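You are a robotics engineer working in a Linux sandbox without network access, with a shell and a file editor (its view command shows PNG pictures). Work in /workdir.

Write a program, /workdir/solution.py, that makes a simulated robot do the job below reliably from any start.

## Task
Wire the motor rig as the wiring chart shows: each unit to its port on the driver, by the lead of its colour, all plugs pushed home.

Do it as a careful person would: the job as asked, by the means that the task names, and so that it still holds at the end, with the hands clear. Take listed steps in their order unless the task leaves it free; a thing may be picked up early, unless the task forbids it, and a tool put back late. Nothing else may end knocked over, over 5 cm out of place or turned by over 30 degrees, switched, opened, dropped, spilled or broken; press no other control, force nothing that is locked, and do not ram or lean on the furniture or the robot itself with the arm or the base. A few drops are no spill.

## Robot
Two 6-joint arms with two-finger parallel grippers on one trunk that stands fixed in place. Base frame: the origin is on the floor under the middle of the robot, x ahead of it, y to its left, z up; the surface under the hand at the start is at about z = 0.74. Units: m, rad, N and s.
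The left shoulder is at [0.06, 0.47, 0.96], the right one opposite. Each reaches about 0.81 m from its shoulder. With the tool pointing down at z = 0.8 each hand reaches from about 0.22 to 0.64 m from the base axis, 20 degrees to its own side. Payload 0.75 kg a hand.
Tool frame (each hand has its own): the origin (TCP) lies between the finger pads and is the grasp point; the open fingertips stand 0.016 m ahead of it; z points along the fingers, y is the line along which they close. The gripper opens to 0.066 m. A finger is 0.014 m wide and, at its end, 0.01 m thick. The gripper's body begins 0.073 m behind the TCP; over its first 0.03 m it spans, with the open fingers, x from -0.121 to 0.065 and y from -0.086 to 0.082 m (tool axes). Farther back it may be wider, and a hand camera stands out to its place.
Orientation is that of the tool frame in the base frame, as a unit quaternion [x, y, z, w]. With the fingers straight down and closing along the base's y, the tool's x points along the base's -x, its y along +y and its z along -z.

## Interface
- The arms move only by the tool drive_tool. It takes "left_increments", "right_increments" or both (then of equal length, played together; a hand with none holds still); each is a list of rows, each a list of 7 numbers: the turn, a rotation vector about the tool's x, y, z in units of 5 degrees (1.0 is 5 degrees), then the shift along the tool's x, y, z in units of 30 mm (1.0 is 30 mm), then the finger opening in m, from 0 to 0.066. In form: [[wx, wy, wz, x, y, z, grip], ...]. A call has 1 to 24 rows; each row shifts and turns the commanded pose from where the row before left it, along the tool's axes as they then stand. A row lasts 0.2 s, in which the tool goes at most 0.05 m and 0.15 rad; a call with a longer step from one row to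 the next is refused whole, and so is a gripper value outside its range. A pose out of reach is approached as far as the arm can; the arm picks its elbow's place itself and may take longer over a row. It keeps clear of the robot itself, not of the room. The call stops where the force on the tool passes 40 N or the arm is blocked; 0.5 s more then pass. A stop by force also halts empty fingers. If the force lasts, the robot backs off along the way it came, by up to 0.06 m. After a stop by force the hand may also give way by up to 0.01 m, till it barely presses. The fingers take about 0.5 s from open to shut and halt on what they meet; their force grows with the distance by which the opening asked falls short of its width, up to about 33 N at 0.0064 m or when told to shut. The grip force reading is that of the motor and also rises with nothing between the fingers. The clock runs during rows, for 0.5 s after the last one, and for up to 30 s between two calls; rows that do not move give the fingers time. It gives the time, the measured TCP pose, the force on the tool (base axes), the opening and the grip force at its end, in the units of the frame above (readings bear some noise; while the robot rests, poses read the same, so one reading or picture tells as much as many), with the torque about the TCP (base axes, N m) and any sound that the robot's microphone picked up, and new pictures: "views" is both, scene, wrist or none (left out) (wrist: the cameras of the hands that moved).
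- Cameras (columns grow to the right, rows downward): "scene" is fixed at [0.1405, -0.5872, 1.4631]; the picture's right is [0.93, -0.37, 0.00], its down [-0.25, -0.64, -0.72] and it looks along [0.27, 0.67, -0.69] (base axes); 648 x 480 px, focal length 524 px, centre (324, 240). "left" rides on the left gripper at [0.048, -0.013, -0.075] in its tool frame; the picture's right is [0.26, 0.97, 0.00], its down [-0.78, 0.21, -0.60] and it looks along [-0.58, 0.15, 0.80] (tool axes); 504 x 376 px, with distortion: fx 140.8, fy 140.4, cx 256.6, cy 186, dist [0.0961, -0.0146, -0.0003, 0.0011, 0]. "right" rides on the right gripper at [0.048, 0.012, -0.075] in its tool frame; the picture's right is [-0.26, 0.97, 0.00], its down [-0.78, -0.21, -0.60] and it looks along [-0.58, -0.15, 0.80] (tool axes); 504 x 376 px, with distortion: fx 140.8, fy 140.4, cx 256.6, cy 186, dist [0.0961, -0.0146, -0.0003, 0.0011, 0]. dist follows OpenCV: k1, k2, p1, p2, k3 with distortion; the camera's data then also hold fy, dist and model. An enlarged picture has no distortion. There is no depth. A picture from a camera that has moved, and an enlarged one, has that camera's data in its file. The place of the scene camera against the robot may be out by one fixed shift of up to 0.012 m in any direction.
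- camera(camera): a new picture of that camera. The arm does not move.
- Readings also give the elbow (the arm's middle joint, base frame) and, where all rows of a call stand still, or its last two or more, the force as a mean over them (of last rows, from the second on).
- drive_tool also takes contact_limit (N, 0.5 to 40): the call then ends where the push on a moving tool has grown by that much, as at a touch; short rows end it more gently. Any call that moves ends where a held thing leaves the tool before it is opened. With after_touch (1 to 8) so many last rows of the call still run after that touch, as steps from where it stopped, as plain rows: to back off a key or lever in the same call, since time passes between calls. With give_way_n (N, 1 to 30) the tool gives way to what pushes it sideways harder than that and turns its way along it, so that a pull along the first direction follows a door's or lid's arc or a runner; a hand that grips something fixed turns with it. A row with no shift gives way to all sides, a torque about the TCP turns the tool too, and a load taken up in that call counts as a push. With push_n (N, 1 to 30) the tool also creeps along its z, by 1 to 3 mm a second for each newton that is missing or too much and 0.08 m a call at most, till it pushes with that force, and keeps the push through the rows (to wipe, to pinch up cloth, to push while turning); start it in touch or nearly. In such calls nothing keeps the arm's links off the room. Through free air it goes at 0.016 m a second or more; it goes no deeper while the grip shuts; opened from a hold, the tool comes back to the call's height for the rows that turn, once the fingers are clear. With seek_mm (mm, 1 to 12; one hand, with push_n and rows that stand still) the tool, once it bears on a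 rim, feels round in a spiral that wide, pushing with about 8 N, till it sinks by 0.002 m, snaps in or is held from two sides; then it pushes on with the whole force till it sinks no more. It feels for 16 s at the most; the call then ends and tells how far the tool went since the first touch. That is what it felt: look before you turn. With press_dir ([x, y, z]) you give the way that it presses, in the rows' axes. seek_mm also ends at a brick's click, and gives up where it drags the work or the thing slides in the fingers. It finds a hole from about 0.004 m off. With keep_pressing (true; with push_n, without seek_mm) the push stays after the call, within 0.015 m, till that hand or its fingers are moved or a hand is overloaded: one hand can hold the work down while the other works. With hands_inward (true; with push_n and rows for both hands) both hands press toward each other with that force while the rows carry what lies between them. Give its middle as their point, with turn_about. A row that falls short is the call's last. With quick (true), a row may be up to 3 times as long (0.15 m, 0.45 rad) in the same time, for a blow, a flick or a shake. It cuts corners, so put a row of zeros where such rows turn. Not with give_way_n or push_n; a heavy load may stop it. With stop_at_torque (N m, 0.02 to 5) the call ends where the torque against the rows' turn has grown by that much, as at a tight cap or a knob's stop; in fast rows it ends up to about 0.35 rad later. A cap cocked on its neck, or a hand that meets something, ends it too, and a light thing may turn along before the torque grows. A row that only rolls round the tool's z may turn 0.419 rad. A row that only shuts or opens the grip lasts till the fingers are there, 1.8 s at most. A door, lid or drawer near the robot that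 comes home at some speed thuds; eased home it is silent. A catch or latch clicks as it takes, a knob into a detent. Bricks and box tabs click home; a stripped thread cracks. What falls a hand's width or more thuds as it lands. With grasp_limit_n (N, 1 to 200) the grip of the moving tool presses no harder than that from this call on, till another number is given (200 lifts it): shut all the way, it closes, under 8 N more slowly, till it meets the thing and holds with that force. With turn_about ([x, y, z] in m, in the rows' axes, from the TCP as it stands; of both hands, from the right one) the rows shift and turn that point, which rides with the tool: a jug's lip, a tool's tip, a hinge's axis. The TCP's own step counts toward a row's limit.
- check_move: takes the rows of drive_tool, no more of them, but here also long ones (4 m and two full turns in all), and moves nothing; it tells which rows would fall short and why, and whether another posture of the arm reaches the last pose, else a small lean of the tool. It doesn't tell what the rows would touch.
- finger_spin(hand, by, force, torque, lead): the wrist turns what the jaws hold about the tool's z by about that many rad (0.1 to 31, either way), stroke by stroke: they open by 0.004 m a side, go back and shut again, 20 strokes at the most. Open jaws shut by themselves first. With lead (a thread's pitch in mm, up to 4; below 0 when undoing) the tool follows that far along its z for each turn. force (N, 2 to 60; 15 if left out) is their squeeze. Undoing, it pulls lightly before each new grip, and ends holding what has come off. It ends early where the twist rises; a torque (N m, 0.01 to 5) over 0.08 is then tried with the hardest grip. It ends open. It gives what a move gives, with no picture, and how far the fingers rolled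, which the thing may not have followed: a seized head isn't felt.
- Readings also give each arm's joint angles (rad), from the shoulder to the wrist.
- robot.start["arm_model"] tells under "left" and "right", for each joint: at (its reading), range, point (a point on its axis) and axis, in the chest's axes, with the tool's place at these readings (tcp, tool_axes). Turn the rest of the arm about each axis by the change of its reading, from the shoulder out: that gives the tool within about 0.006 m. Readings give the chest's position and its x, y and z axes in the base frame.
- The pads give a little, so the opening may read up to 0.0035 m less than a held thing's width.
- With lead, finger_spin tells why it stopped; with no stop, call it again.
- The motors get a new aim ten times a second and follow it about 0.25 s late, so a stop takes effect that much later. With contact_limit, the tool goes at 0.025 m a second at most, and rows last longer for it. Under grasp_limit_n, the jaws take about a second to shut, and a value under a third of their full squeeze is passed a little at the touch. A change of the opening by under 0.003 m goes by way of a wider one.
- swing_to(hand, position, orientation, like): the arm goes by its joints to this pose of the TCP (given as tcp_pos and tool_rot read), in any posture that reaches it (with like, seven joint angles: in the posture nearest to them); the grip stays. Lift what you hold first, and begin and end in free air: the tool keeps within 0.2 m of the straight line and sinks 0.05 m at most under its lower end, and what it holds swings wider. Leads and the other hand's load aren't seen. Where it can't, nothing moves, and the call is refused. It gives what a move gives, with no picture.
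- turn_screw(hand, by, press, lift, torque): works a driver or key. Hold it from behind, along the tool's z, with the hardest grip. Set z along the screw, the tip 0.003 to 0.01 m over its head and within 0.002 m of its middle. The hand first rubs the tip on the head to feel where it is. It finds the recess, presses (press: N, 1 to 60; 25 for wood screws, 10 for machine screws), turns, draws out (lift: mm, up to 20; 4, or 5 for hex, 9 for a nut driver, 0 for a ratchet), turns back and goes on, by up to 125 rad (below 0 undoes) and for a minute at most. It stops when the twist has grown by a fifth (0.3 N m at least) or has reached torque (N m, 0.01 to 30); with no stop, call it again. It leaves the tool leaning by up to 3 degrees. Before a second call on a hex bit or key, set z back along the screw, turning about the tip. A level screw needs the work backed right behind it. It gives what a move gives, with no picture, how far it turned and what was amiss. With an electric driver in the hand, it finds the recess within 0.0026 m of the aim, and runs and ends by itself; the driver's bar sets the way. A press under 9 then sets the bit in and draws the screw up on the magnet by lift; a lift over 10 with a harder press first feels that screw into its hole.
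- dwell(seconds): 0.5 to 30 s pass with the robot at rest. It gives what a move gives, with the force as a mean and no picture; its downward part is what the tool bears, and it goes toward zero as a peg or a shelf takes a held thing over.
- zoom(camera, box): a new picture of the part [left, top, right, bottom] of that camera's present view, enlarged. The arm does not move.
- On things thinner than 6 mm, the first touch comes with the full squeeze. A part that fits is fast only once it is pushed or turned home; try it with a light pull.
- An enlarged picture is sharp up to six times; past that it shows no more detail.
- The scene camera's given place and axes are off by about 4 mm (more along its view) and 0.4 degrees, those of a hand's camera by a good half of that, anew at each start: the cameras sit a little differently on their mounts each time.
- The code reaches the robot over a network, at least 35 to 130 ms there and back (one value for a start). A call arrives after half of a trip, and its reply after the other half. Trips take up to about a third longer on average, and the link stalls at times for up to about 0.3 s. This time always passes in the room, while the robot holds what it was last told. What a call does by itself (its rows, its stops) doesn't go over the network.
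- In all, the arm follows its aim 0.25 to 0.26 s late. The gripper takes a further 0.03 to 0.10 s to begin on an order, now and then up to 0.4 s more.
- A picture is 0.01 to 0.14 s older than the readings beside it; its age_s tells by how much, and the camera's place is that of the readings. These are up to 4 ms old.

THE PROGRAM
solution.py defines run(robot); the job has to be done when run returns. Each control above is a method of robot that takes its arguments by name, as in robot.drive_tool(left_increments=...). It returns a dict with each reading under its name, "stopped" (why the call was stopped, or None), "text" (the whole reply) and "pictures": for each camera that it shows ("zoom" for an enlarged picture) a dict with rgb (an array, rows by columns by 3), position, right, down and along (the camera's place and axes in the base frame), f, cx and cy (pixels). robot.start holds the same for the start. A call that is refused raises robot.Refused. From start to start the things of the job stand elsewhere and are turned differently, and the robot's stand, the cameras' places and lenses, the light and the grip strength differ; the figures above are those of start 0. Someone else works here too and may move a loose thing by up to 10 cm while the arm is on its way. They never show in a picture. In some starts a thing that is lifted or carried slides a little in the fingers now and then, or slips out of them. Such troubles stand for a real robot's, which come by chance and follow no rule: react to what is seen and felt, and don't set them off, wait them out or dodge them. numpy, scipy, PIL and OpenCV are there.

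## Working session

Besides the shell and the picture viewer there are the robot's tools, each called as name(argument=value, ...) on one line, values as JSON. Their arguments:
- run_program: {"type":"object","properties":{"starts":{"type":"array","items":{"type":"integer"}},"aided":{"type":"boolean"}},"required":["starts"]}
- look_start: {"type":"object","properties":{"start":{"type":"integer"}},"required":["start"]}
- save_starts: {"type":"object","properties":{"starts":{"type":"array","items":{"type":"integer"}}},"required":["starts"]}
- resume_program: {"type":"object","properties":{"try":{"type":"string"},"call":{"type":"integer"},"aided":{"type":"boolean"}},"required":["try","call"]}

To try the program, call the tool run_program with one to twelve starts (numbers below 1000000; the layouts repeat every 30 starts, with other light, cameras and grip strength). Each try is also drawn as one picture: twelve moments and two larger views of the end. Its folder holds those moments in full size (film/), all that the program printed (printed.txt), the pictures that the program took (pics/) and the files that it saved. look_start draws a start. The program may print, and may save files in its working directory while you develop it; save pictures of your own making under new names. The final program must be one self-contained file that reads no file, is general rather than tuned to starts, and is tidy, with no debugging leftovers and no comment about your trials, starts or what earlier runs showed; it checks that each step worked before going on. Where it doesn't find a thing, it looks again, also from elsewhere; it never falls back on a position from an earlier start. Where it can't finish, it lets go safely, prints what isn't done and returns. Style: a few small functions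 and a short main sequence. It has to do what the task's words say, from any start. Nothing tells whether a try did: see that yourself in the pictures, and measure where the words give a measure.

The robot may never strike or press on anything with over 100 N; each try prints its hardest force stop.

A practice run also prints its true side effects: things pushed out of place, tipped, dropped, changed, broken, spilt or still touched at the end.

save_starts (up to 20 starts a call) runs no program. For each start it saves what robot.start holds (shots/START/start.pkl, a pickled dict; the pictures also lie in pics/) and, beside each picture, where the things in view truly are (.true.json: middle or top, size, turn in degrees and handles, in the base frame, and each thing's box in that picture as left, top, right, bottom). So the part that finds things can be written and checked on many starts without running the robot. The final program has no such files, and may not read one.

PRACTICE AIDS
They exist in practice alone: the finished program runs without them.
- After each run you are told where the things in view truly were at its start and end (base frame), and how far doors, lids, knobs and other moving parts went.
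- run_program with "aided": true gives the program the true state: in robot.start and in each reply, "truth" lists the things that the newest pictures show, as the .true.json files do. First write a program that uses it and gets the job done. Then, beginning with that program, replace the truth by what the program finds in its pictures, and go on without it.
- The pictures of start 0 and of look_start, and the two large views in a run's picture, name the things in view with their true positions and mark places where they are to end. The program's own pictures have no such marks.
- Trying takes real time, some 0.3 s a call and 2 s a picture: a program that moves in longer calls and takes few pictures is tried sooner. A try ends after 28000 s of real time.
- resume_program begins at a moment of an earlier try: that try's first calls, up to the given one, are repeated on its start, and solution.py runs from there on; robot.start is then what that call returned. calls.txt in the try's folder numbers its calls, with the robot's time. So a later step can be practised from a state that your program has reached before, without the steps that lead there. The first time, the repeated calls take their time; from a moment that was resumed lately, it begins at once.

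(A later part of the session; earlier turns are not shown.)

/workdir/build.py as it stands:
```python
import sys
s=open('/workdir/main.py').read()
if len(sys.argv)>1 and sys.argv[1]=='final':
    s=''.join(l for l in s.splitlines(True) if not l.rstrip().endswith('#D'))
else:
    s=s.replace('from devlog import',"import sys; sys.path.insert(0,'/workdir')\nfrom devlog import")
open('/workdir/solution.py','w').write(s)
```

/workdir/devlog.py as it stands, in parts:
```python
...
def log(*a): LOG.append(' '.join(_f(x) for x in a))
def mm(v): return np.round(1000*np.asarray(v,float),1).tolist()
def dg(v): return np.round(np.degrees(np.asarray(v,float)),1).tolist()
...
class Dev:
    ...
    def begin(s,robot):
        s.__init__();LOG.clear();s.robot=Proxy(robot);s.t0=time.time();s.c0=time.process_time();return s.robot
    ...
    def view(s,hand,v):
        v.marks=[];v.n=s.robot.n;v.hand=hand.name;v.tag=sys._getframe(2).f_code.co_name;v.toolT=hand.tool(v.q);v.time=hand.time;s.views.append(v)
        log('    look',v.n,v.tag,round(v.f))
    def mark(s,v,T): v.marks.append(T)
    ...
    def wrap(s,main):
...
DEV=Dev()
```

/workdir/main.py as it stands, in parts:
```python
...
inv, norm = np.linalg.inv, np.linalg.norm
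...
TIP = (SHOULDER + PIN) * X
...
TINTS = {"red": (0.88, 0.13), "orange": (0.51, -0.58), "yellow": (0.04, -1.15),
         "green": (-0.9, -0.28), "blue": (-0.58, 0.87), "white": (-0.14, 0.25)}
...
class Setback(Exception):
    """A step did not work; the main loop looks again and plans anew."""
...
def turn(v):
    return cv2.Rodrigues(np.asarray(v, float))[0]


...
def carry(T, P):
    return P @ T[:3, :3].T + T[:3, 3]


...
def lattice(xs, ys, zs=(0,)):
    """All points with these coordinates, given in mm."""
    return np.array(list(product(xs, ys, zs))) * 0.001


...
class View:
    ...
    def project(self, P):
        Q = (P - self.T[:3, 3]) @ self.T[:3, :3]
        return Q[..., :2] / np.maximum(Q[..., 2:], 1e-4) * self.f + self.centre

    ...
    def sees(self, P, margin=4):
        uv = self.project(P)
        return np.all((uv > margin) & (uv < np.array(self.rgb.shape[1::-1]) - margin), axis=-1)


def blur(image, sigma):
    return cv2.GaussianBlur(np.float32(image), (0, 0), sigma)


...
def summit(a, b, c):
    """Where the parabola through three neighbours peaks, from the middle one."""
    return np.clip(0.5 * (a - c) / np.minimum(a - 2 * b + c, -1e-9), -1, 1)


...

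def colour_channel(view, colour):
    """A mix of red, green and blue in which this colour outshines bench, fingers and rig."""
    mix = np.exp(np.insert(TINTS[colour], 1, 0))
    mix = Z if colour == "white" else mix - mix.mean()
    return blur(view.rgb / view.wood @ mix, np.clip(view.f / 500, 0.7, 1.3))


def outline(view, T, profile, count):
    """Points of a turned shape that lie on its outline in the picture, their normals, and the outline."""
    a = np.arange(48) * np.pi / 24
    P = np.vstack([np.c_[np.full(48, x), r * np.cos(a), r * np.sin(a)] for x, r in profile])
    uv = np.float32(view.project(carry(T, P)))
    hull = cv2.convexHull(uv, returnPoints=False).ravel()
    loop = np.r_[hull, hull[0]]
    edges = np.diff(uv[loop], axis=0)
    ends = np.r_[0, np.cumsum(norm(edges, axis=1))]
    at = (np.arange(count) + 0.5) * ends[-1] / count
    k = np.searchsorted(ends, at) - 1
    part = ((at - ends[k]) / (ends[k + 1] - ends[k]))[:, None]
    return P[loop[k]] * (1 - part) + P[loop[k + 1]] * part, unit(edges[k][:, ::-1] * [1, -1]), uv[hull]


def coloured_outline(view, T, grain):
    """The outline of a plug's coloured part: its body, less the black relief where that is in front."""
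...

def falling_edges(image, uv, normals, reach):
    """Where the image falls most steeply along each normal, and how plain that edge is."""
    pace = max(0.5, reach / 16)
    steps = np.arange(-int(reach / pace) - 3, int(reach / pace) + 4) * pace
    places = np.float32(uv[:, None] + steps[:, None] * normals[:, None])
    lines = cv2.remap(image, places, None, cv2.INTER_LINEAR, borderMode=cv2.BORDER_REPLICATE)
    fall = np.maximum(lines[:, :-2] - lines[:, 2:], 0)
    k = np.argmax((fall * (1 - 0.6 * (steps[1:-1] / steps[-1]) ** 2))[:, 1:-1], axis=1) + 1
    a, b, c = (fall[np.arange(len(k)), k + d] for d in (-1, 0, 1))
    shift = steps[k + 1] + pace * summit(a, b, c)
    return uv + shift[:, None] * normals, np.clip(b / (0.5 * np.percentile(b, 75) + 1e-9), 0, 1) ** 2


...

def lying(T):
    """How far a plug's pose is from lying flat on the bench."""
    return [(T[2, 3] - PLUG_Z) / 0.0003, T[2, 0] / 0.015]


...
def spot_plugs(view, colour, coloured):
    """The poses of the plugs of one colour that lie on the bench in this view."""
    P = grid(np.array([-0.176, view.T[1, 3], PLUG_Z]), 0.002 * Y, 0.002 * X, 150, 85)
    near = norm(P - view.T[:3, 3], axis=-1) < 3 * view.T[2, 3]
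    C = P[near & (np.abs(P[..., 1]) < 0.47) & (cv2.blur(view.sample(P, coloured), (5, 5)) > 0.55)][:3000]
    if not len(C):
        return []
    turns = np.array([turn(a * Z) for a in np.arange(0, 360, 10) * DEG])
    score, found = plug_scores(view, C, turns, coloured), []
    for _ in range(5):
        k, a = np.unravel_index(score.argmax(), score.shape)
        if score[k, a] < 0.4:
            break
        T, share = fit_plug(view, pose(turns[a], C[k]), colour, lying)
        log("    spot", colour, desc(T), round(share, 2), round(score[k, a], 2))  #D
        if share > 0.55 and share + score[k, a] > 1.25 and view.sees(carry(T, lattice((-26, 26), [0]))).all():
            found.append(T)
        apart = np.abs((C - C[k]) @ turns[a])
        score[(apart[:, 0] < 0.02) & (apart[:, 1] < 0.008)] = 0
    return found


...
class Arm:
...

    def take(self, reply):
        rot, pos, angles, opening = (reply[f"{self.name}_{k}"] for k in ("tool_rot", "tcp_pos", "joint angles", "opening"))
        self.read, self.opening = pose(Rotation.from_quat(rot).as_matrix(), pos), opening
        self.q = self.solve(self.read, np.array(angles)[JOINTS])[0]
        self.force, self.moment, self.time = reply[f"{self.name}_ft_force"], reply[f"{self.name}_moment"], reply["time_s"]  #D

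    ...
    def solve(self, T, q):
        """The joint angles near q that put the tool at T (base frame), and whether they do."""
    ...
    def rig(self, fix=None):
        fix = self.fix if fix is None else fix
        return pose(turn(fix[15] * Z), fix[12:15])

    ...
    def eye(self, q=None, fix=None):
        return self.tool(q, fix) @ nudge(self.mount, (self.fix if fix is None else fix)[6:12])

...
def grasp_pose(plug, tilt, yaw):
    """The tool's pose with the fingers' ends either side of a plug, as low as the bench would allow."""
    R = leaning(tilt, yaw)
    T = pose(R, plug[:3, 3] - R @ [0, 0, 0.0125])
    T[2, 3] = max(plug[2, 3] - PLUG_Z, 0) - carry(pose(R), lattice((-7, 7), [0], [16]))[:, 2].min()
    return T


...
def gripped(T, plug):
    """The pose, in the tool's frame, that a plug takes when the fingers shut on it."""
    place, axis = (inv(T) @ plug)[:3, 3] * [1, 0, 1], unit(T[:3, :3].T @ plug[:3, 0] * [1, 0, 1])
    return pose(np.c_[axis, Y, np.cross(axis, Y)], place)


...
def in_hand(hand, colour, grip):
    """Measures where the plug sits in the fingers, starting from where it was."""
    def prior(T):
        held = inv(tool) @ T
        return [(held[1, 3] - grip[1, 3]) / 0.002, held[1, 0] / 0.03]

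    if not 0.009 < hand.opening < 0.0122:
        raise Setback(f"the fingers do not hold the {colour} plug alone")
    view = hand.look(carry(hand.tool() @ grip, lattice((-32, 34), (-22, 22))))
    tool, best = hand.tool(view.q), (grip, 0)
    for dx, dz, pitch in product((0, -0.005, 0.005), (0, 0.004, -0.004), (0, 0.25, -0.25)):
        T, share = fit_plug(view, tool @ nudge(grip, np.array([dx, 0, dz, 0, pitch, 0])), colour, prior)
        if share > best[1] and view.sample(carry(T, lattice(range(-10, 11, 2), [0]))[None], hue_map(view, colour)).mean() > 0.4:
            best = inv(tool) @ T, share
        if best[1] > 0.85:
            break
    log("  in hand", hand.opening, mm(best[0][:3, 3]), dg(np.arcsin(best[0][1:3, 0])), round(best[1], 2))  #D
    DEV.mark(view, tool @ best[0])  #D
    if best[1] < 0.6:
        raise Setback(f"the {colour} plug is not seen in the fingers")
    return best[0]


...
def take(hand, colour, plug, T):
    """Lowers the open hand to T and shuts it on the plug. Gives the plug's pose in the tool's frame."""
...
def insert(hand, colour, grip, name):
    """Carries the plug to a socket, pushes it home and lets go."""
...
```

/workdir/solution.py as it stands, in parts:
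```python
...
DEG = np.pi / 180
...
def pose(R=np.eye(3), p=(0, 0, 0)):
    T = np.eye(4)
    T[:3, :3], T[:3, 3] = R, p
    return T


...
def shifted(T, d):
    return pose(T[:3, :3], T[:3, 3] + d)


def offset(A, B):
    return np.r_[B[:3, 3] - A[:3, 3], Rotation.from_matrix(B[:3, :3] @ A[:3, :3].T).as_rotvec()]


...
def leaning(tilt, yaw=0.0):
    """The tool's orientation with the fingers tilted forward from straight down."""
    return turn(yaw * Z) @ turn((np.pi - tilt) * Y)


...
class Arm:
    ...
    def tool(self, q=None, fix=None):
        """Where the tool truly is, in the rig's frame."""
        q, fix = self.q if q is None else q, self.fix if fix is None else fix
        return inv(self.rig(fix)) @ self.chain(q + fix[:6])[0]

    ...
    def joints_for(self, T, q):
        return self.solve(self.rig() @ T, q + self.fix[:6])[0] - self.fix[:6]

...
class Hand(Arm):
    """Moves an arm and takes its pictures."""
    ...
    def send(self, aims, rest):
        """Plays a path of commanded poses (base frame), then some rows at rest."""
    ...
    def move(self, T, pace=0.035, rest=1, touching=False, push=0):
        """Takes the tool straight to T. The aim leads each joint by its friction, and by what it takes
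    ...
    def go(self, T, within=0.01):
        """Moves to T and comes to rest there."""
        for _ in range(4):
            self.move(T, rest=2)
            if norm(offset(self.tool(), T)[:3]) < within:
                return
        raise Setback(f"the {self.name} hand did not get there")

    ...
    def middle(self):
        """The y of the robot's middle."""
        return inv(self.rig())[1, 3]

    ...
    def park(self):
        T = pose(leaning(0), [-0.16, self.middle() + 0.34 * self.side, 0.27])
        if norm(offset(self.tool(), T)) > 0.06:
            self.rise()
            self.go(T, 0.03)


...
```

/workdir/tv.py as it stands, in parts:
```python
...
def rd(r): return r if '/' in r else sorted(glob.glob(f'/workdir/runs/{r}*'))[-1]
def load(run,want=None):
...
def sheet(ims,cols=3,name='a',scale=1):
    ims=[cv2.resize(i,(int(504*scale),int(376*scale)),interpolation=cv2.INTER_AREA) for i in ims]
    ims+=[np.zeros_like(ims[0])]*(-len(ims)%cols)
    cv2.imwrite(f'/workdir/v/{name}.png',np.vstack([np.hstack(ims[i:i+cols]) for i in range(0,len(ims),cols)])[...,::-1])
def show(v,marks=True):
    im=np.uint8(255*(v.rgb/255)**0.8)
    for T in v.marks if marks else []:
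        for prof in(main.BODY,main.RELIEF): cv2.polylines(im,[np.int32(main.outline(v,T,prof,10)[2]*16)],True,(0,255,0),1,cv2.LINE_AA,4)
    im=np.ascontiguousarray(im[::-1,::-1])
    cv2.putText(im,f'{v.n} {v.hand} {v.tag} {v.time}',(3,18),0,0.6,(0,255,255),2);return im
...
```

```bash
cd /workdir && python3 build.py && cat >> solution.py <<'E'

def run2(robot):
    robot = DEV.begin(robot)
    hands = [Hand(robot, "left"), Hand(robot, "right")]
    hands[1].park()
    h=hands[0]
    y=h.middle()+0.07
    T=pose(leaning(25*DEG),[-0.03,y,0.16])
    h.go(shifted(T,[-0.02,0,0.03]));h.move(shifted(T,-0.012*X));h.move(T)
    B=h.aim; q0=h.q
    def note(tag,d=0):
        e=offset(shifted(T,d*X),h.tool())
        log(tag,'read',mm(e[:3]),mm(e[3:]),mm(h.q-h.joints_for(shifted(T,d*X),h.q)))
    for step,n in((0.002,5),(0.001,8),(0.0005,12),(0.00025,16)):
      for k in range(6):
        h.send([shifted(B,-0.02*X)]*2+[shifted(B,-step*i*X) for i in range(n,-1,-1)],1);note(f'step{step}')
    for step in(0.002,0.001,0.0005):
      h.send([shifted(B,-0.03*X)]*2+[shifted(B,-10*step*X)],1)
      for i in range(-9,4):
        h.send([shifted(B,i*step*X)],1);note(f'series{step}',i*step)
    for k in range(6):
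        h.send([shifted(B,-0.02*X)]*2+[shifted(B,-0.01*X),B],1);note('fast')
        h.send([],4);note('   rest')
run = DEV.wrap(run2)
E
```

```text
(no output)
```

run_program(starts=[0])

```text
start 0: the program ran to its end; ended at 149 s after 82 calls; force stops 0; side effects: none; picture: runs/015_start0/film.png
truly, at the start (base frame, m): red lead middle [0.305, 0.22, 0.744]; red plug middle [0.416, 0.227, 0.746], turned -97.0 degrees; red plug middle [0.41, 0.183, 0.746], turned -98.0 degrees; yellow lead middle [0.313, 0.02, 0.743]; yellow plug middle [0.423, 0.003, 0.746], turned -110.0 degrees; yellow plug middle [0.408, -0.038, 0.746], turned -110.0 degrees; blue lead middle [0.359, 0.267, 0.743]; blue plug middle [0.446, 0.337, 0.746], turned -63.0 degrees; blue plug middle [0.466, 0.298, 0.746], turned -63.0 degrees; orange lead middle [0.281, -0.262, 0.743]; orange plug middle [0.381, -0.212, 0.746], turned -75.0 degrees; orange plug middle [0.392, -0.255, 0.746], turned -75.0 degrees; white lead middle [0.339, 0.133, 0.743]; white plug middle [0.449, 0.123, 0.746], turned -106.0 degrees; white plug middle [0.437, 0.081, 0.746], turned -106.0 degrees; green lead middle [0.232, -0.102, 0.742]
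truly, at the end (base frame, m): red lead middle [0.305, 0.22, 0.744]; red plug middle [0.416, 0.227, 0.746], turned -97.0 degrees; red plug middle [0.41, 0.183, 0.746], turned -98.0 degrees; yellow lead middle [0.313, 0.02, 0.743]; yellow plug middle [0.423, 0.003, 0.746], turned -110.0 degrees; yellow plug middle [0.408, -0.038, 0.746], turned -110.0 degrees; blue lead middle [0.359, 0.267, 0.743]; blue plug middle [0.446, 0.337, 0.746], turned -63.0 degrees; blue plug middle [0.466, 0.298, 0.746], turned -63.0 degrees; orange lead middle [0.281, -0.262, 0.743]; orange plug middle [0.381, -0.212, 0.746], turned -75.0 degrees; orange plug middle [0.392, -0.255, 0.746], turned -75.0 degrees; white lead middle [0.339, 0.133, 0.743]; white plug middle [0.449, 0.123, 0.746], turned -106.0 degrees; white plug middle [0.437, 0.081, 0.746], turned -106.0 degrees; green lead middle [0.232, -0.102, 0.742]
real 112 setbacks 0
```

```bash
cd /workdir; for d in $(ls -dt runs/* | head -1); do grep "read\|== end" $d/log.txt | cut -c1-220; done
```

```text
step0.002 read [0.6, 1.0, -2.3] [8.2, 3.1, -0.2] [-1.2, 6.3, -4.2, -1.4, 5.6, -3.3]
step0.002 read [-0.6, 2.3, -4.3] [11.7, 7.0, 2.6] [-1.0, 5.7, 2.7, -1.4, 5.5, 0.0]
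step0.002 read [0.2, 1.4, -2.7] [8.2, 3.1, -0.2] [-1.1, 4.6, 0.2, -2.0, 3.1, -2.0]
step0.002 read [-0.6, 2.0, -3.0] [10.2, 5.1, 0.2] [-0.6, 3.2, 3.3, -1.7, 4.4, -1.7]
step0.002 read [-0.8, 2.5, -2.5] [10.2, 5.1, 0.2] [-1.0, 0.7, 6.0, -1.6, 4.1, -2.0]
step0.002 read [-0.4, 2.3, -2.0] [7.8, 3.1, 1.7] [-1.2, 0.2, 5.8, -2.5, 2.4, 0.4]
step0.001 read [-0.6, 2.1, -2.4] [6.9, 5.1, 5.6] [-0.9, 1.8, 3.6, -0.9, 4.7, 3.6]
step0.001 read [-0.8, 2.5, -2.8] [8.9, 7.0, 6.1] [-1.2, 2.4, 3.4, -0.1, 6.9, 2.6]
step0.001 read [-0.8, 2.4, -1.6] [6.9, 5.1, 5.6] [-1.0, -0.4, 4.7, -0.7, 5.6, 3.0]
step0.001 read [-0.6, 2.1, -2.4] [6.9, 5.1, 5.6] [-0.9, 1.8, 3.6, -0.9, 4.7, 3.6]
step0.001 read [-0.9, 3.4, -3.8] [10.9, 7.0, 6.5] [-1.7, 1.9, 7.9, -2.0, 4.8, 4.0]
step0.001 read [-1.6, 2.8, -2.9] [8.9, 7.0, 6.1] [-0.3, -0.2, 8.4, -0.9, 5.0, 4.6]
step0.0005 read [-0.7, 2.6, -1.4] [8.5, 5.1, 8.0] [-0.8, 0.5, 2.6, -1.8, 9.0, 4.9]
step0.0005 read [-0.7, 2.4, -1.8] [8.9, 5.1, 6.1] [-0.7, 1.2, 2.6, -1.8, 7.9, 3.3]
step0.0005 read [0.5, 3.0, -0.9] [8.5, 5.1, 8.0] [-3.1, 1.6, -1.2, -0.7, 10.6, 1.4]
step0.0005 read [0.6, 1.4, -0.3] [8.5, 5.1, 8.0] [-1.3, 5.8, -10.8, 0.1, 16.2, 0.8]
step0.0005 read [0.8, 2.8, -0.6] [8.5, 5.1, 8.0] [-3.3, 2.5, -3.9, -0.3, 12.2, 0.4]
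step0.0005 read [0.6, 2.0, -0.8] [8.5, 5.1, 8.0] [-2.0, 4.6, -6.9, -0.3, 13.5, 1.3]
step0.00025 read [1.2, 2.5, 0.3] [8.5, 5.1, 8.0] [-3.6, 3.4, -8.5, 0.6, 15.6, -1.5]
step0.00025 read [0.4, 2.7, -0.8] [8.5, 5.1, 8.0] [-2.6, 2.1, -2.4, -0.6, 11.5, 1.6]
step0.00025 read [0.5, 2.5, -0.6] [8.5, 5.1, 8.0] [-2.5, 2.7, -4.2, -0.4, 12.6, 1.1]
step0.00025 read [-0.2, 2.9, -1.1] [10.4, 5.1, 8.5] [-1.5, 1.6, -0.4, -2.4, 12.2, 3.5]
step0.00025 read [-1.8, 3.2, -3.9] [13.2, 9.0, 5.0] [-0.2, 2.0, 7.5, -1.2, 7.9, 2.5]
step0.00025 read [-2.2, 2.7, -2.3] [8.9, 7.0, 6.1] [0.7, -1.9, 9.4, -0.9, 6.0, 5.3]
series0.002 read [-2.2, 3.2, -12.7] [21.5, 15.3, 4.8] [0.4, 17.9, 8.7, -2.3, 1.9, 5.7]
series0.002 read [-2.2, 3.1, -10.1] [21.0, 13.3, 6.7] [1.2, 14.6, 5.8, -3.3, 7.3, 6.8]
series0.002 read [-2.3, 2.6, -7.9] [15.2, 13.3, 5.4] [0.5, 9.8, 6.4, 0.9, 5.7, 3.9]
series0.002 read [-2.8, 2.2, -5.9] [13.2, 10.9, 5.0] [2.0, 5.7, 7.5, -0.1, 6.3, 5.2]
series0.002 read [-2.0, 2.7, -3.6] [11.3, 7.0, 4.6] [0.8, 1.0, 8.7, -2.1, 5.3, 4.4]
series0.002 read [-2.6, 2.5, -2.3] [6.9, 5.1, 5.6] [1.6, -3.8, 13.3, -2.3, 1.9, 8.0]
series0.002 read [-2.3, 2.6, -0.9] [6.9, 5.1, 5.6] [1.0, -5.0, 10.6, -1.3, 5.3, 5.6]
series0.002 read [-1.8, 2.6, -0.8] [6.9, 5.1, 5.6] [0.3, -4.1, 8.6, -0.9, 6.0, 4.4]
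series0.002 read [-1.4, 2.6, -0.7] [6.9, 5.1, 5.6] [-0.3, -3.3, 6.8, -0.6, 6.6, 3.3]
series0.002 read [-1.4, 2.9, -0.2] [6.9, 5.1, 5.6] [-0.7, -4.7, 7.6, -0.4, 7.1, 2.7]
series0.002 read [-1.6, 2.4, -1.3] [8.5, 5.1, 8.0] [0.8, -1.2, 5.2, -2.4, 8.7, 6.9]
series0.002 read [-1.4, 2.5, -0.4] [6.9, 5.1, 5.6] [-0.2, -3.4, 6.0, -0.6, 7.5, 3.1]
series0.002 read [-2.0, 2.6, -0.6] [6.9, 5.1, 5.6] [0.5, -4.9, 9.4, -1.2, 6.0, 4.7]
series0.001 read [-1.5, 2.7, -0.7] [6.9, 5.1, 5.6] [-0.3, -3.7, 7.6, -0.5, 6.4, 3.5]
series0.001 read [-1.5, 2.9, -0.3] [6.9, 5.1, 5.6] [-0.5, -4.7, 8.0, -0.4, 6.8, 2.9]
series0.001 read [-1.9, 2.4, 0.2] [6.9, 5.1, 5.6] [0.7, -4.8, 6.3, -0.3, 8.9, 3.5]
series0.001 read [-1.6, 2.7, 0.3] [6.9, 5.1, 5.6] [-0.1, -5.1, 6.5, -0.1, 8.7, 2.6]
series0.001 read [-2.0, 2.1, -0.1] [6.9, 5.1, 5.6] [1.2, -3.8, 5.7, -0.5, 8.7, 4.1]
series0.001 read [-2.8, 2.0, -0.0] [6.9, 5.1, 5.6] [2.5, -5.5, 8.3, -1.1, 8.3, 6.0]
series0.001 read [-2.3, 2.6, 0.3] [6.9, 5.1, 5.6] [1.0, -6.4, 8.9, -0.7, 8.1, 4.3]
series0.001 read [-2.8, 2.2, -0.0] [6.9, 5.1, 5.6] [2.3, -6.1, 9.4, -1.2, 7.8, 5.9]
series0.001 read [-2.2, 2.9, -0.1] [6.9, 5.1, 5.6] [0.5, -6.6, 10.7, -0.9, 6.4, 4.5]
series0.001 read [-2.4, 2.8, -0.8] [8.9, 5.1, 6.1] [1.4, -5.0, 10.2, -2.6, 7.4, 6.0]
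series0.001 read [-2.2, 2.3, -0.7] [6.9, 5.1, 5.6] [1.2, -4.3, 8.7, -1.2, 6.4, 5.3]
series0.001 read [-1.7, 2.8, -0.3] [8.5, 5.1, 8.0] [0.4, -3.6, 6.1, -2.0, 10.0, 5.9]
series0.001 read [-1.7, 2.6, -1.4] [8.5, 5.1, 8.0] [0.7, -1.9, 6.8, -2.6, 7.8, 7.3]
series0.0005 read [-3.5, 1.9, -0.3] [6.9, 5.1, 5.6] [3.7, -6.5, 11.1, -1.7, 7.1, 8.0]
series0.0005 read [-2.7, 2.4, 0.1] [6.9, 5.1, 5.6] [1.9, -6.5, 9.8, -1.0, 7.7, 5.5]
series0.0005 read [-2.5, 2.1, 0.3] [6.9, 5.1, 5.6] [1.9, -5.4, 7.2, -0.7, 9.1, 4.9]
series0.0005 read [-2.0, 2.8, -0.1] [8.9, 5.1, 6.1] [0.8, -4.7, 7.4, -1.8, 9.6, 4.2]
series0.0005 read [-2.3, 2.6, -0.0] [6.9, 5.1, 5.6] [1.0, -6.1, 9.4, -0.9, 7.3, 4.6]
series0.0005 read [-1.8, 2.4, -0.0] [6.9, 5.1, 5.6] [0.5, -4.4, 6.4, -0.5, 8.4, 3.5]
series0.0005 read [-2.1, 2.2, 0.2] [6.9, 5.1, 5.6] [1.2, -4.7, 6.3, -0.5, 9.0, 4.1]
series0.0005 read [-2.4, 2.1, 0.3] [8.5, 5.1, 8.0] [2.4, -3.9, 4.4, -2.0, 12.5, 7.0]
series0.0005 read [-2.2, 2.8, 0.4] [8.5, 5.1, 8.0] [1.2, -5.5, 7.0, -1.9, 11.1, 6.2]
series0.0005 read [-2.5, 2.8, 0.4] [8.5, 5.1, 8.0] [1.6, -6.2, 8.3, -2.2, 10.8, 7.0]
series0.0005 read [-1.6, 2.5, -0.0] [6.9, 5.1, 5.6] [0.1, -4.2, 6.1, -0.4, 8.3, 3.1]
series0.0005 read [-1.9, 2.3, 0.1] [8.5, 5.1, 8.0] [1.3, -3.1, 3.8, -1.8, 12.0, 6.0]
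series0.0005 read [-1.3, 3.1, -0.9] [10.4, 5.1, 8.5] [-0.1, -1.8, 4.9, -3.2, 10.9, 5.8]
fast read [-1.5, 2.9, -0.6] [8.5, 5.1, 8.0] [0.0, -3.1, 6.2, -2.0, 9.2, 5.7]
   rest read [-1.3, 2.7, -0.4] [8.5, 5.1, 8.0] [-0.0, -2.3, 4.1, -1.7, 10.5, 5.1]
fast read [-2.7, 2.9, -0.8] [6.9, 5.1, 5.6] [1.2, -7.0, 13.9, -1.8, 4.1, 6.5]
   rest read [-2.4, 2.7, -0.6] [8.5, 5.1, 8.0] [1.6, -4.6, 8.9, -2.6, 8.7, 7.9]
fast read [-2.2, 2.9, 0.2] [6.9, 5.1, 5.6] [0.5, -7.0, 10.3, -0.8, 7.1, 4.1]
   rest read [-1.9, 2.7, 0.2] [8.5, 5.1, 8.0] [0.9, -4.3, 5.6, -1.8, 11.2, 5.8]
fast read [-1.7, 3.2, -1.3] [6.9, 5.1, 5.6] [-0.6, -5.0, 12.1, -1.4, 3.3, 4.6]
   rest read [-1.5, 3.1, -1.1] [6.9, 5.1, 5.6] [-0.8, -4.5, 10.4, -1.1, 4.3, 3.9]
fast read [-2.5, 3.7, -1.5] [8.9, 7.0, 6.1] [-0.1, -6.3, 14.5, -0.9, 5.1, 4.8]
   rest read [-2.3, 3.5, -1.3] [6.9, 5.1, 5.6] [-0.1, -7.3, 16.1, -1.9, 1.9, 5.9]
fast read [-1.7, 4.3, -0.4] [8.5, 5.1, 8.0] [-1.4, -7.8, 13.9, -2.3, 6.0, 5.6]
   rest read [-1.4, 4.1, -0.2] [8.5, 5.1, 8.0] [-1.6, -6.7, 11.3, -1.9, 7.3, 4.7]
== end call 82 real 112 cpu 1
```

```bash
cd /workdir && python3 tv.py 013 "tag=='survey' and n<500" 4 0.9; cat > t_lay.py <<'E'
import json,glob,numpy as np
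rows={}
for s in range(30):
    T={}
    for f in glob.glob(f'shots/{s}/pics/*.true.json'):
        d=json.load(open(f))
        for t in (d if isinstance(d,list) else d.get('things',d.get('truth',[]))):
            T[(t.get('name'),tuple(t.get('middle',t.get('top',[0]))))]=t
    if s==0: print(list(T.values())[:2],sorted({k[0] for k in T}))
E
python3 t_lay.py | cut -c1-900; ls *.py
```

```text
[{'name': 'red lead', 'centre': [0.305, 0.22, 0.744], 'corners': [[0.232, 0.213, 0.742], [0.389, 0.186, 0.746], [0.394, 0.229, 0.746], [0.236, 0.246, 0.743]], 'top_z': 0.746, 'box': [234, 39, 282, 130]}, {'name': 'red plug', 'centre': [0.41, 0.183, 0.746], 'size': [0.012, 0.012, 0.048], 'yaw': -98.0, 'tilt': 90, 'foot_top_z': [0.74, 0.752], 'box': [228, 122, 237, 140]}] ['blue lead', 'blue plug', 'green lead', 'orange lead', 'orange plug', 'red lead', 'red plug', 'white lead', 'white plug', 'yellow lead', 'yellow plug']
an1.py
ba.py
build.py
core.py
dev.py
devlog.py
devrun.py
geo.py
kin.py
main.py
mont.py
plugs.py
solution.py
sv.py
t_bundle.py
t_col.py
t_col2.py
t_driver.py
t_err.py
t_fr.py
t_fr2.py
t_fr3.py
t_j.py
t_k.py
t_lay.py
t_loc.py
t_peg.py
t_plug.py
t_reach.py
t_reg.py
t_shape.py
t_top.py
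t_white.py
tv.py
vis.py
```

View /workdir/v/a.png

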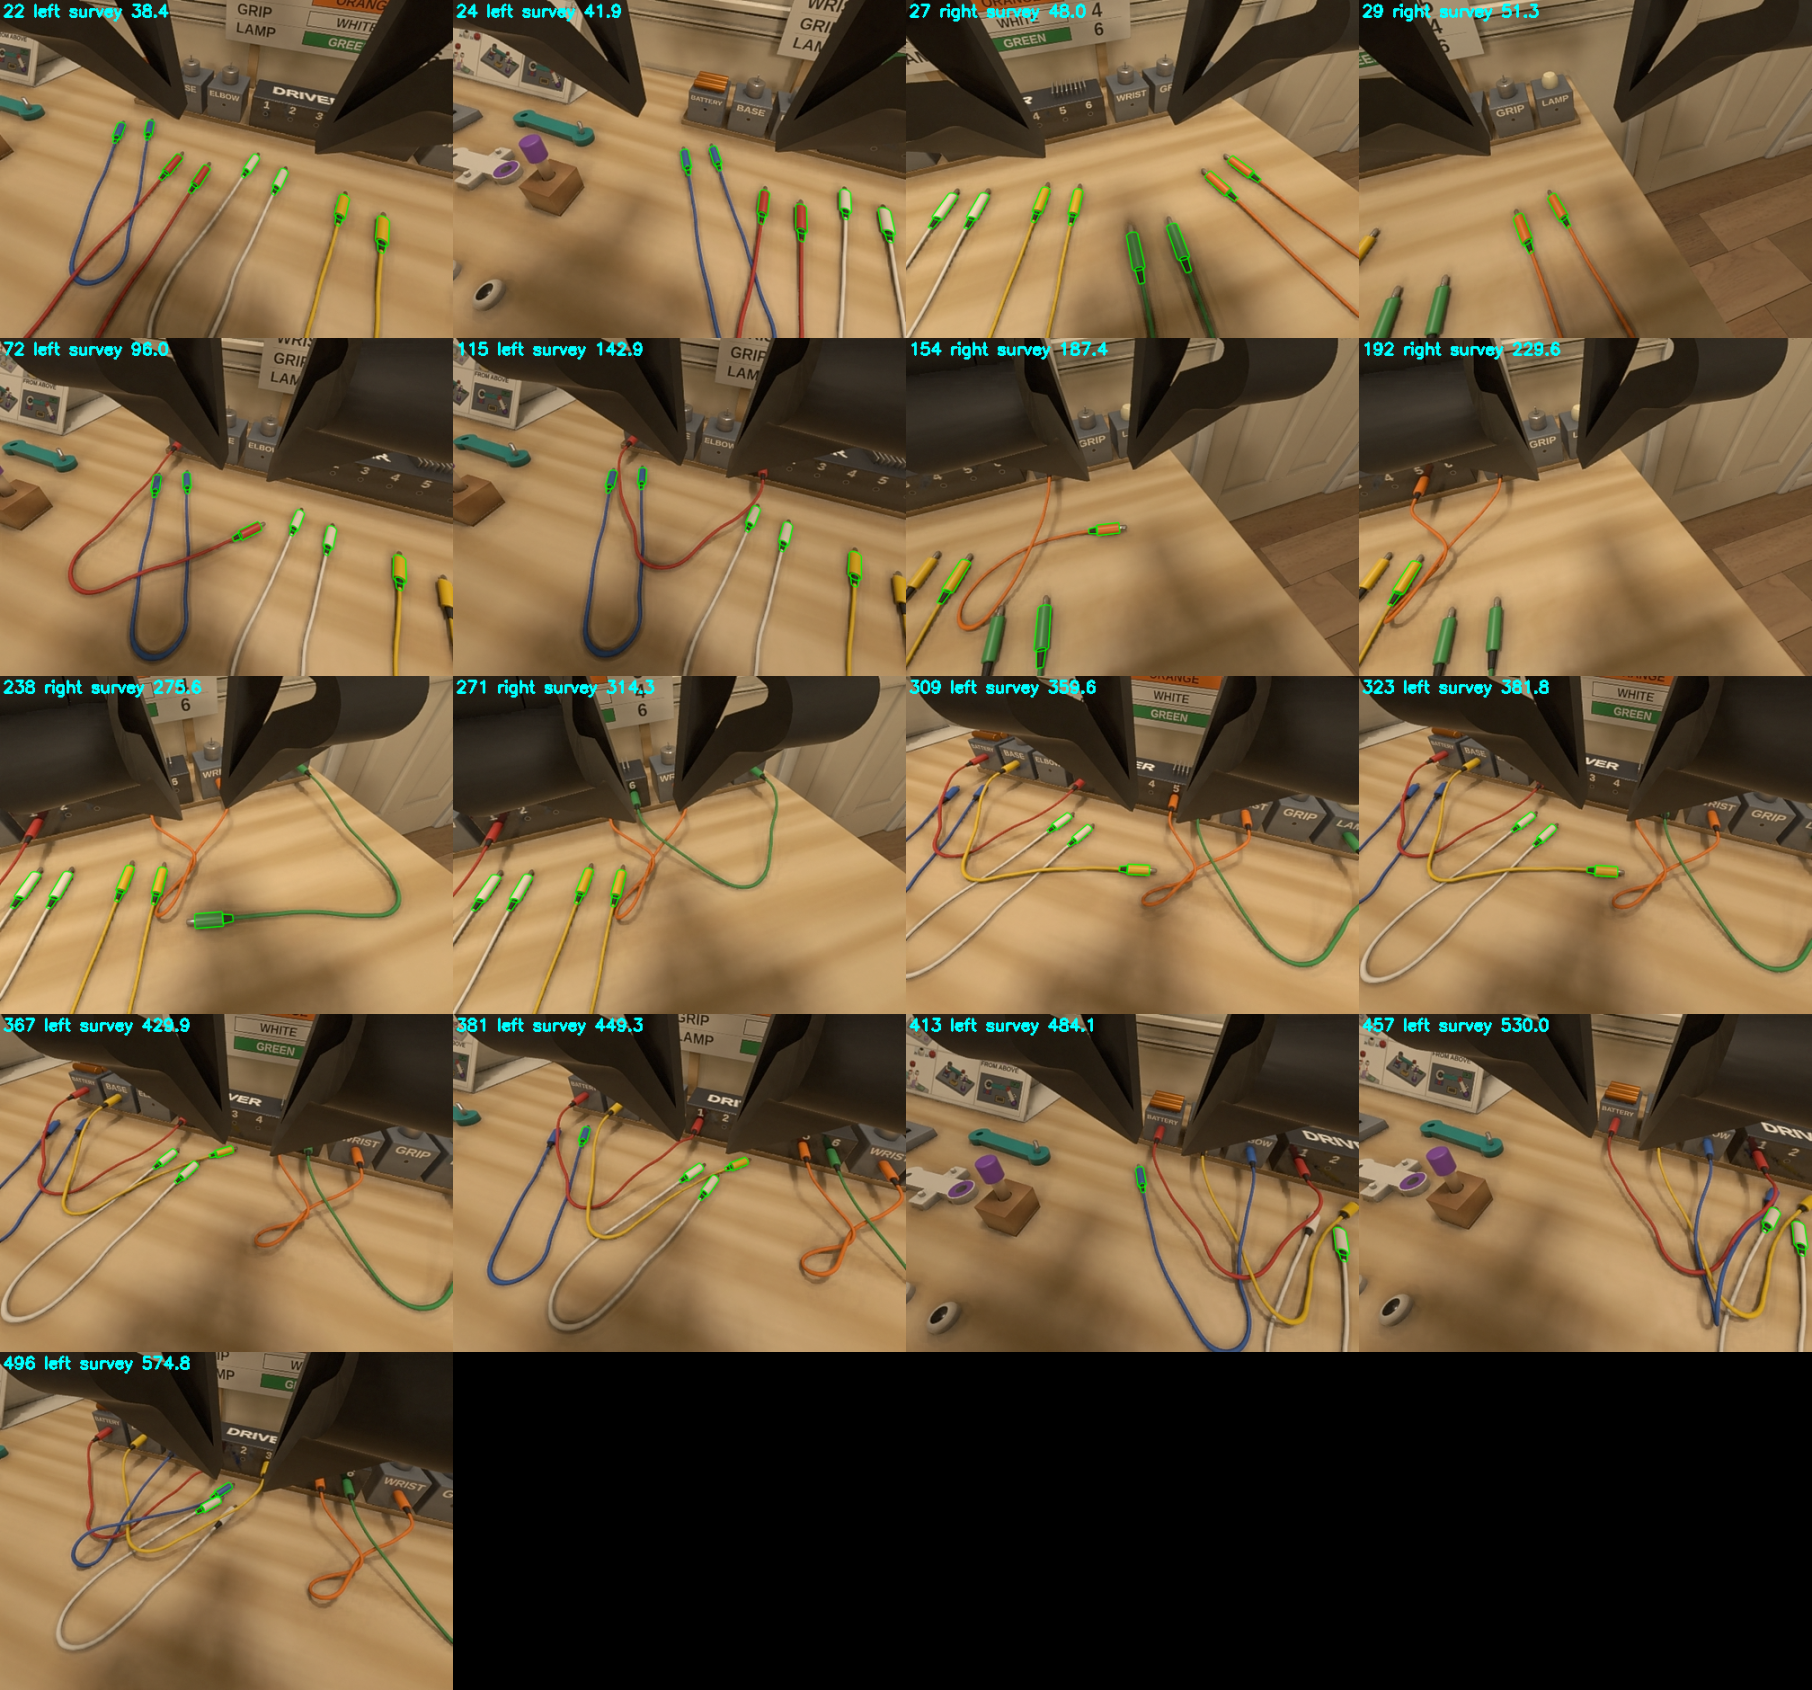

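```bash
cd /workdir && cp main.py main_013.py && python3 - <<'E'
s=open('main.py').read()
def rep(a,b,n=1):
    global s
    assert s.count(a)>=1,a
    s=s.replace(a,b)
a=s.index('def colour_channel');b=s.index('def outline')
s=s[:a]+'''def colour_channels(view, colour):
    """Images in which this colour outshines bench, fingers and rig. White takes two: it is brighter
    than the fingers and bluer than the bench."""
    light = blur((view.rgb + 6.0) / view.wood, np.clip(view.f / 500, 0.7, 1.3))
    if colour == "white":
        return [np.log(light[..., 2]), 2.5 * np.log(light[..., 2] / light[..., 0])]
    mix = np.exp(np.insert(TINTS[colour], 1, 0))
    return [light @ np.float32(mix - mix.mean())]


def fall(images, inner, outer):
    """How much the images darken from the inner to the outer pixels."""
    def read(image, uv):
        return cv2.remap(image, np.float32(uv), None, cv2.INTER_LINEAR, borderMode=cv2.BORDER_REPLICATE)

    return norm([np.maximum(read(image, inner) - read(image, outer), 0) for image in images], axis=0)


'''+s[b:]
a=s.index('def falling_edges');b=s.index('def lying')
s=s[:a]+'''def falling_edges(images, uv, normals, reach):
    """Where the images fall most steeply along each normal, and how plain that edge is."""
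    pace = max(0.5, reach / 16)
    steps = np.arange(-int(reach / pace) - 3, int(reach / pace) + 4) * pace
    places = uv[:, None] + steps[:, None] * normals[:, None]
    slope = fall(images, places[:, :-2], places[:, 2:])
    k = np.argmax((slope * (1 - 0.6 * (steps[1:-1] / steps[-1]) ** 2))[:, 1:-1], axis=1) + 1
    a, b, c = (slope[np.arange(len(k)), k + d] for d in (-1, 0, 1))
    shift = steps[k + 1] + pace * summit(a, b, c)
    return uv + shift[:, None] * normals, np.clip(b / (0.4 * np.percentile(b, 70) + 1e-9), 0, 1) ** 2


def search_plug(view, images, T, shifts, swings, grain):
    """Of all these shifts and swings (along and about the plug's axes), the pose with the plainest outline."""
    P, N = coloured_outline(view, T, grain)
    turns = Rotation.from_rotvec(swings).as_matrix()
    uv = view.project(carry(T, (P @ turns.swapaxes(1, 2) + shifts[:, None, None]).reshape(-1, len(P), 3)))
    width = max(0.0006 / grain, 1.2) * N
    edges = fall(images, uv - width, uv + width)
    k = np.argmax((edges / (edges + 0.3 * np.percentile(edges, 95) + 1e-9)).mean(1))
    return T @ pose(turns[k % len(turns)], shifts[k // len(turns)])


def fit_plug(view, T, colour, prior, shifts, swings):
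    """Pulls a plug's outline onto the picture's edges. Gives the pose and the share of the outline that fits."""
    def moved(T, d):
        return T @ pose(turn([0, d[3], d[4]]), d[:3])

    def misses(T):
        return np.r_[((view.project(carry(T, P)) - uv) * N).sum(1) * grain / sigma, prior(T)]

    images, grain = colour_channels(view, colour), norm(T[:3, 3] - view.T[:3, 3]) / view.f
    sigma = 0.00015 + 0.5 * grain
    T = search_plug(view, images, T, shifts, swings, grain)
    for reach in (0.0015, 0.001, 0.0006):
        P, N = coloured_outline(view, T, grain)
        uv, plain = falling_edges(images, view.project(carry(T, P)), N, reach / grain)
        plain *= view.sees(carry(T, P), 2)
        for k in (2, 4, 6):
            miss = misses(T)
            J = np.array([misses(moved(T, 1e-6 * e)) - miss for e in np.eye(5)]).T / 1e-6
            trust = np.ones(len(miss))
            trust[:len(P)] = plain / (1 + (miss[:len(P)] / max(1, reach / k / sigma)) ** 2)
            H = J.T @ (J * trust[:, None]) + np.diag([2e5, 2e5, 2e5, 30, 30])
            T = moved(T, -np.linalg.solve(H, J.T @ (trust * miss)))
    return T, np.mean((np.abs(misses(T)[:len(P)]) < 1.5) * (plain > 0.15))


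'''+s[b:]
rep('''fit_plug(view, pose(turns[a], C[k]), colour, lying)''','''fit_plug(view, pose(turns[a], C[k]), colour, lying, lattice(range(-5, 6), range(-3, 4)),
                            lattice([0], [0], range(-240, 241, 60)))''')
a=s.index('    tool, best = hand.tool(view.q), (grip, 0)');b=s.index('def take(')
s=s[:a]+'''    tool = hand.tool(view.q)
    T, share = fit_plug(view, tool @ grip, colour, prior, lattice(range(-8, 9), (-1, 0, 1), range(-5, 6)),
                        lattice([0], range(-420, 421, 70)))
    best = inv(tool) @ T, share
    log("  in hand", hand.opening, mm(best[0][:3, 3]), dg(np.arcsin(best[0][1:3, 0])), round(best[1], 2))  #D
    DEV.mark(view, tool @ best[0])  #D
    if best[1] < 0.6:
        raise Setback(f"the {colour} plug is not seen in the fingers")
    return best[0]


'''+s[b:]
open('main.py','w').write(s)
E
cat > t_ih.py <<'E'
import tv,cv2,numpy as np,re,sys,time
from main import *
L=open(tv.rd('013')+'/log.txt').read().split('\n')
col={};c=None
for l in L:
    if l.startswith('PLAN'): c=l.split()[3];tilt=float(l.split('tilt')[1].split()[0])
    m=re.match(r'\s+look (\d+) in_hand',l)
    if m: col[int(m[1])]=c,tilt
V=tv.load('013',lambda d:d['tag']=='in_hand' and eval(sys.argv[1],dict(c=col[d['n']][0]),d))
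ims=[];t0=time.time()
for n,v in V.items():
    c,tilt=col[n];tool=v.toolT
    grip=gripped(grasp_pose(pose(p=[0,0,.006]),tilt*DEG,0),pose(p=[0,0,.006]))
    def prior(T):
        held = inv(tool) @ T
        return [(held[1, 3] - grip[1, 3]) / 0.002, held[1, 0] / 0.03]
    T, share = fit_plug(v, tool @ grip, c, prior, lattice(range(-8, 9), (-1, 0, 1), range(-5, 6)),lattice([0], range(-420, 421, 70)))
    g=inv(tool)@T;o=inv(tool)@v.marks[0]
    print(n,c,mm(g[:3,3]),dg(np.arcsin(g[1:3,0])),round(share,2),'tip',mm(carry(g,TIP)),'old',mm(carry(o,TIP)))
    v.marks=[T];ims.append(tv.show(v))
print((time.time()-t0)/len(V))
tv.sheet(ims[:36],6,scale=0.6)
E
python3 t_ih.py "c=='white'"
```

```text
Traceback (most recent call last):
  File "/workdir/t_ih.py", line 1, in <module>
    import tv,cv2,numpy as np,re,sys,time
  File "/workdir/tv.py", line 3, in <module>
    import main
  File "/workdir/main.py", line 706
    def chain(self, q):
                       ^
IndentationError: unindent does not match any outer indentation level
```

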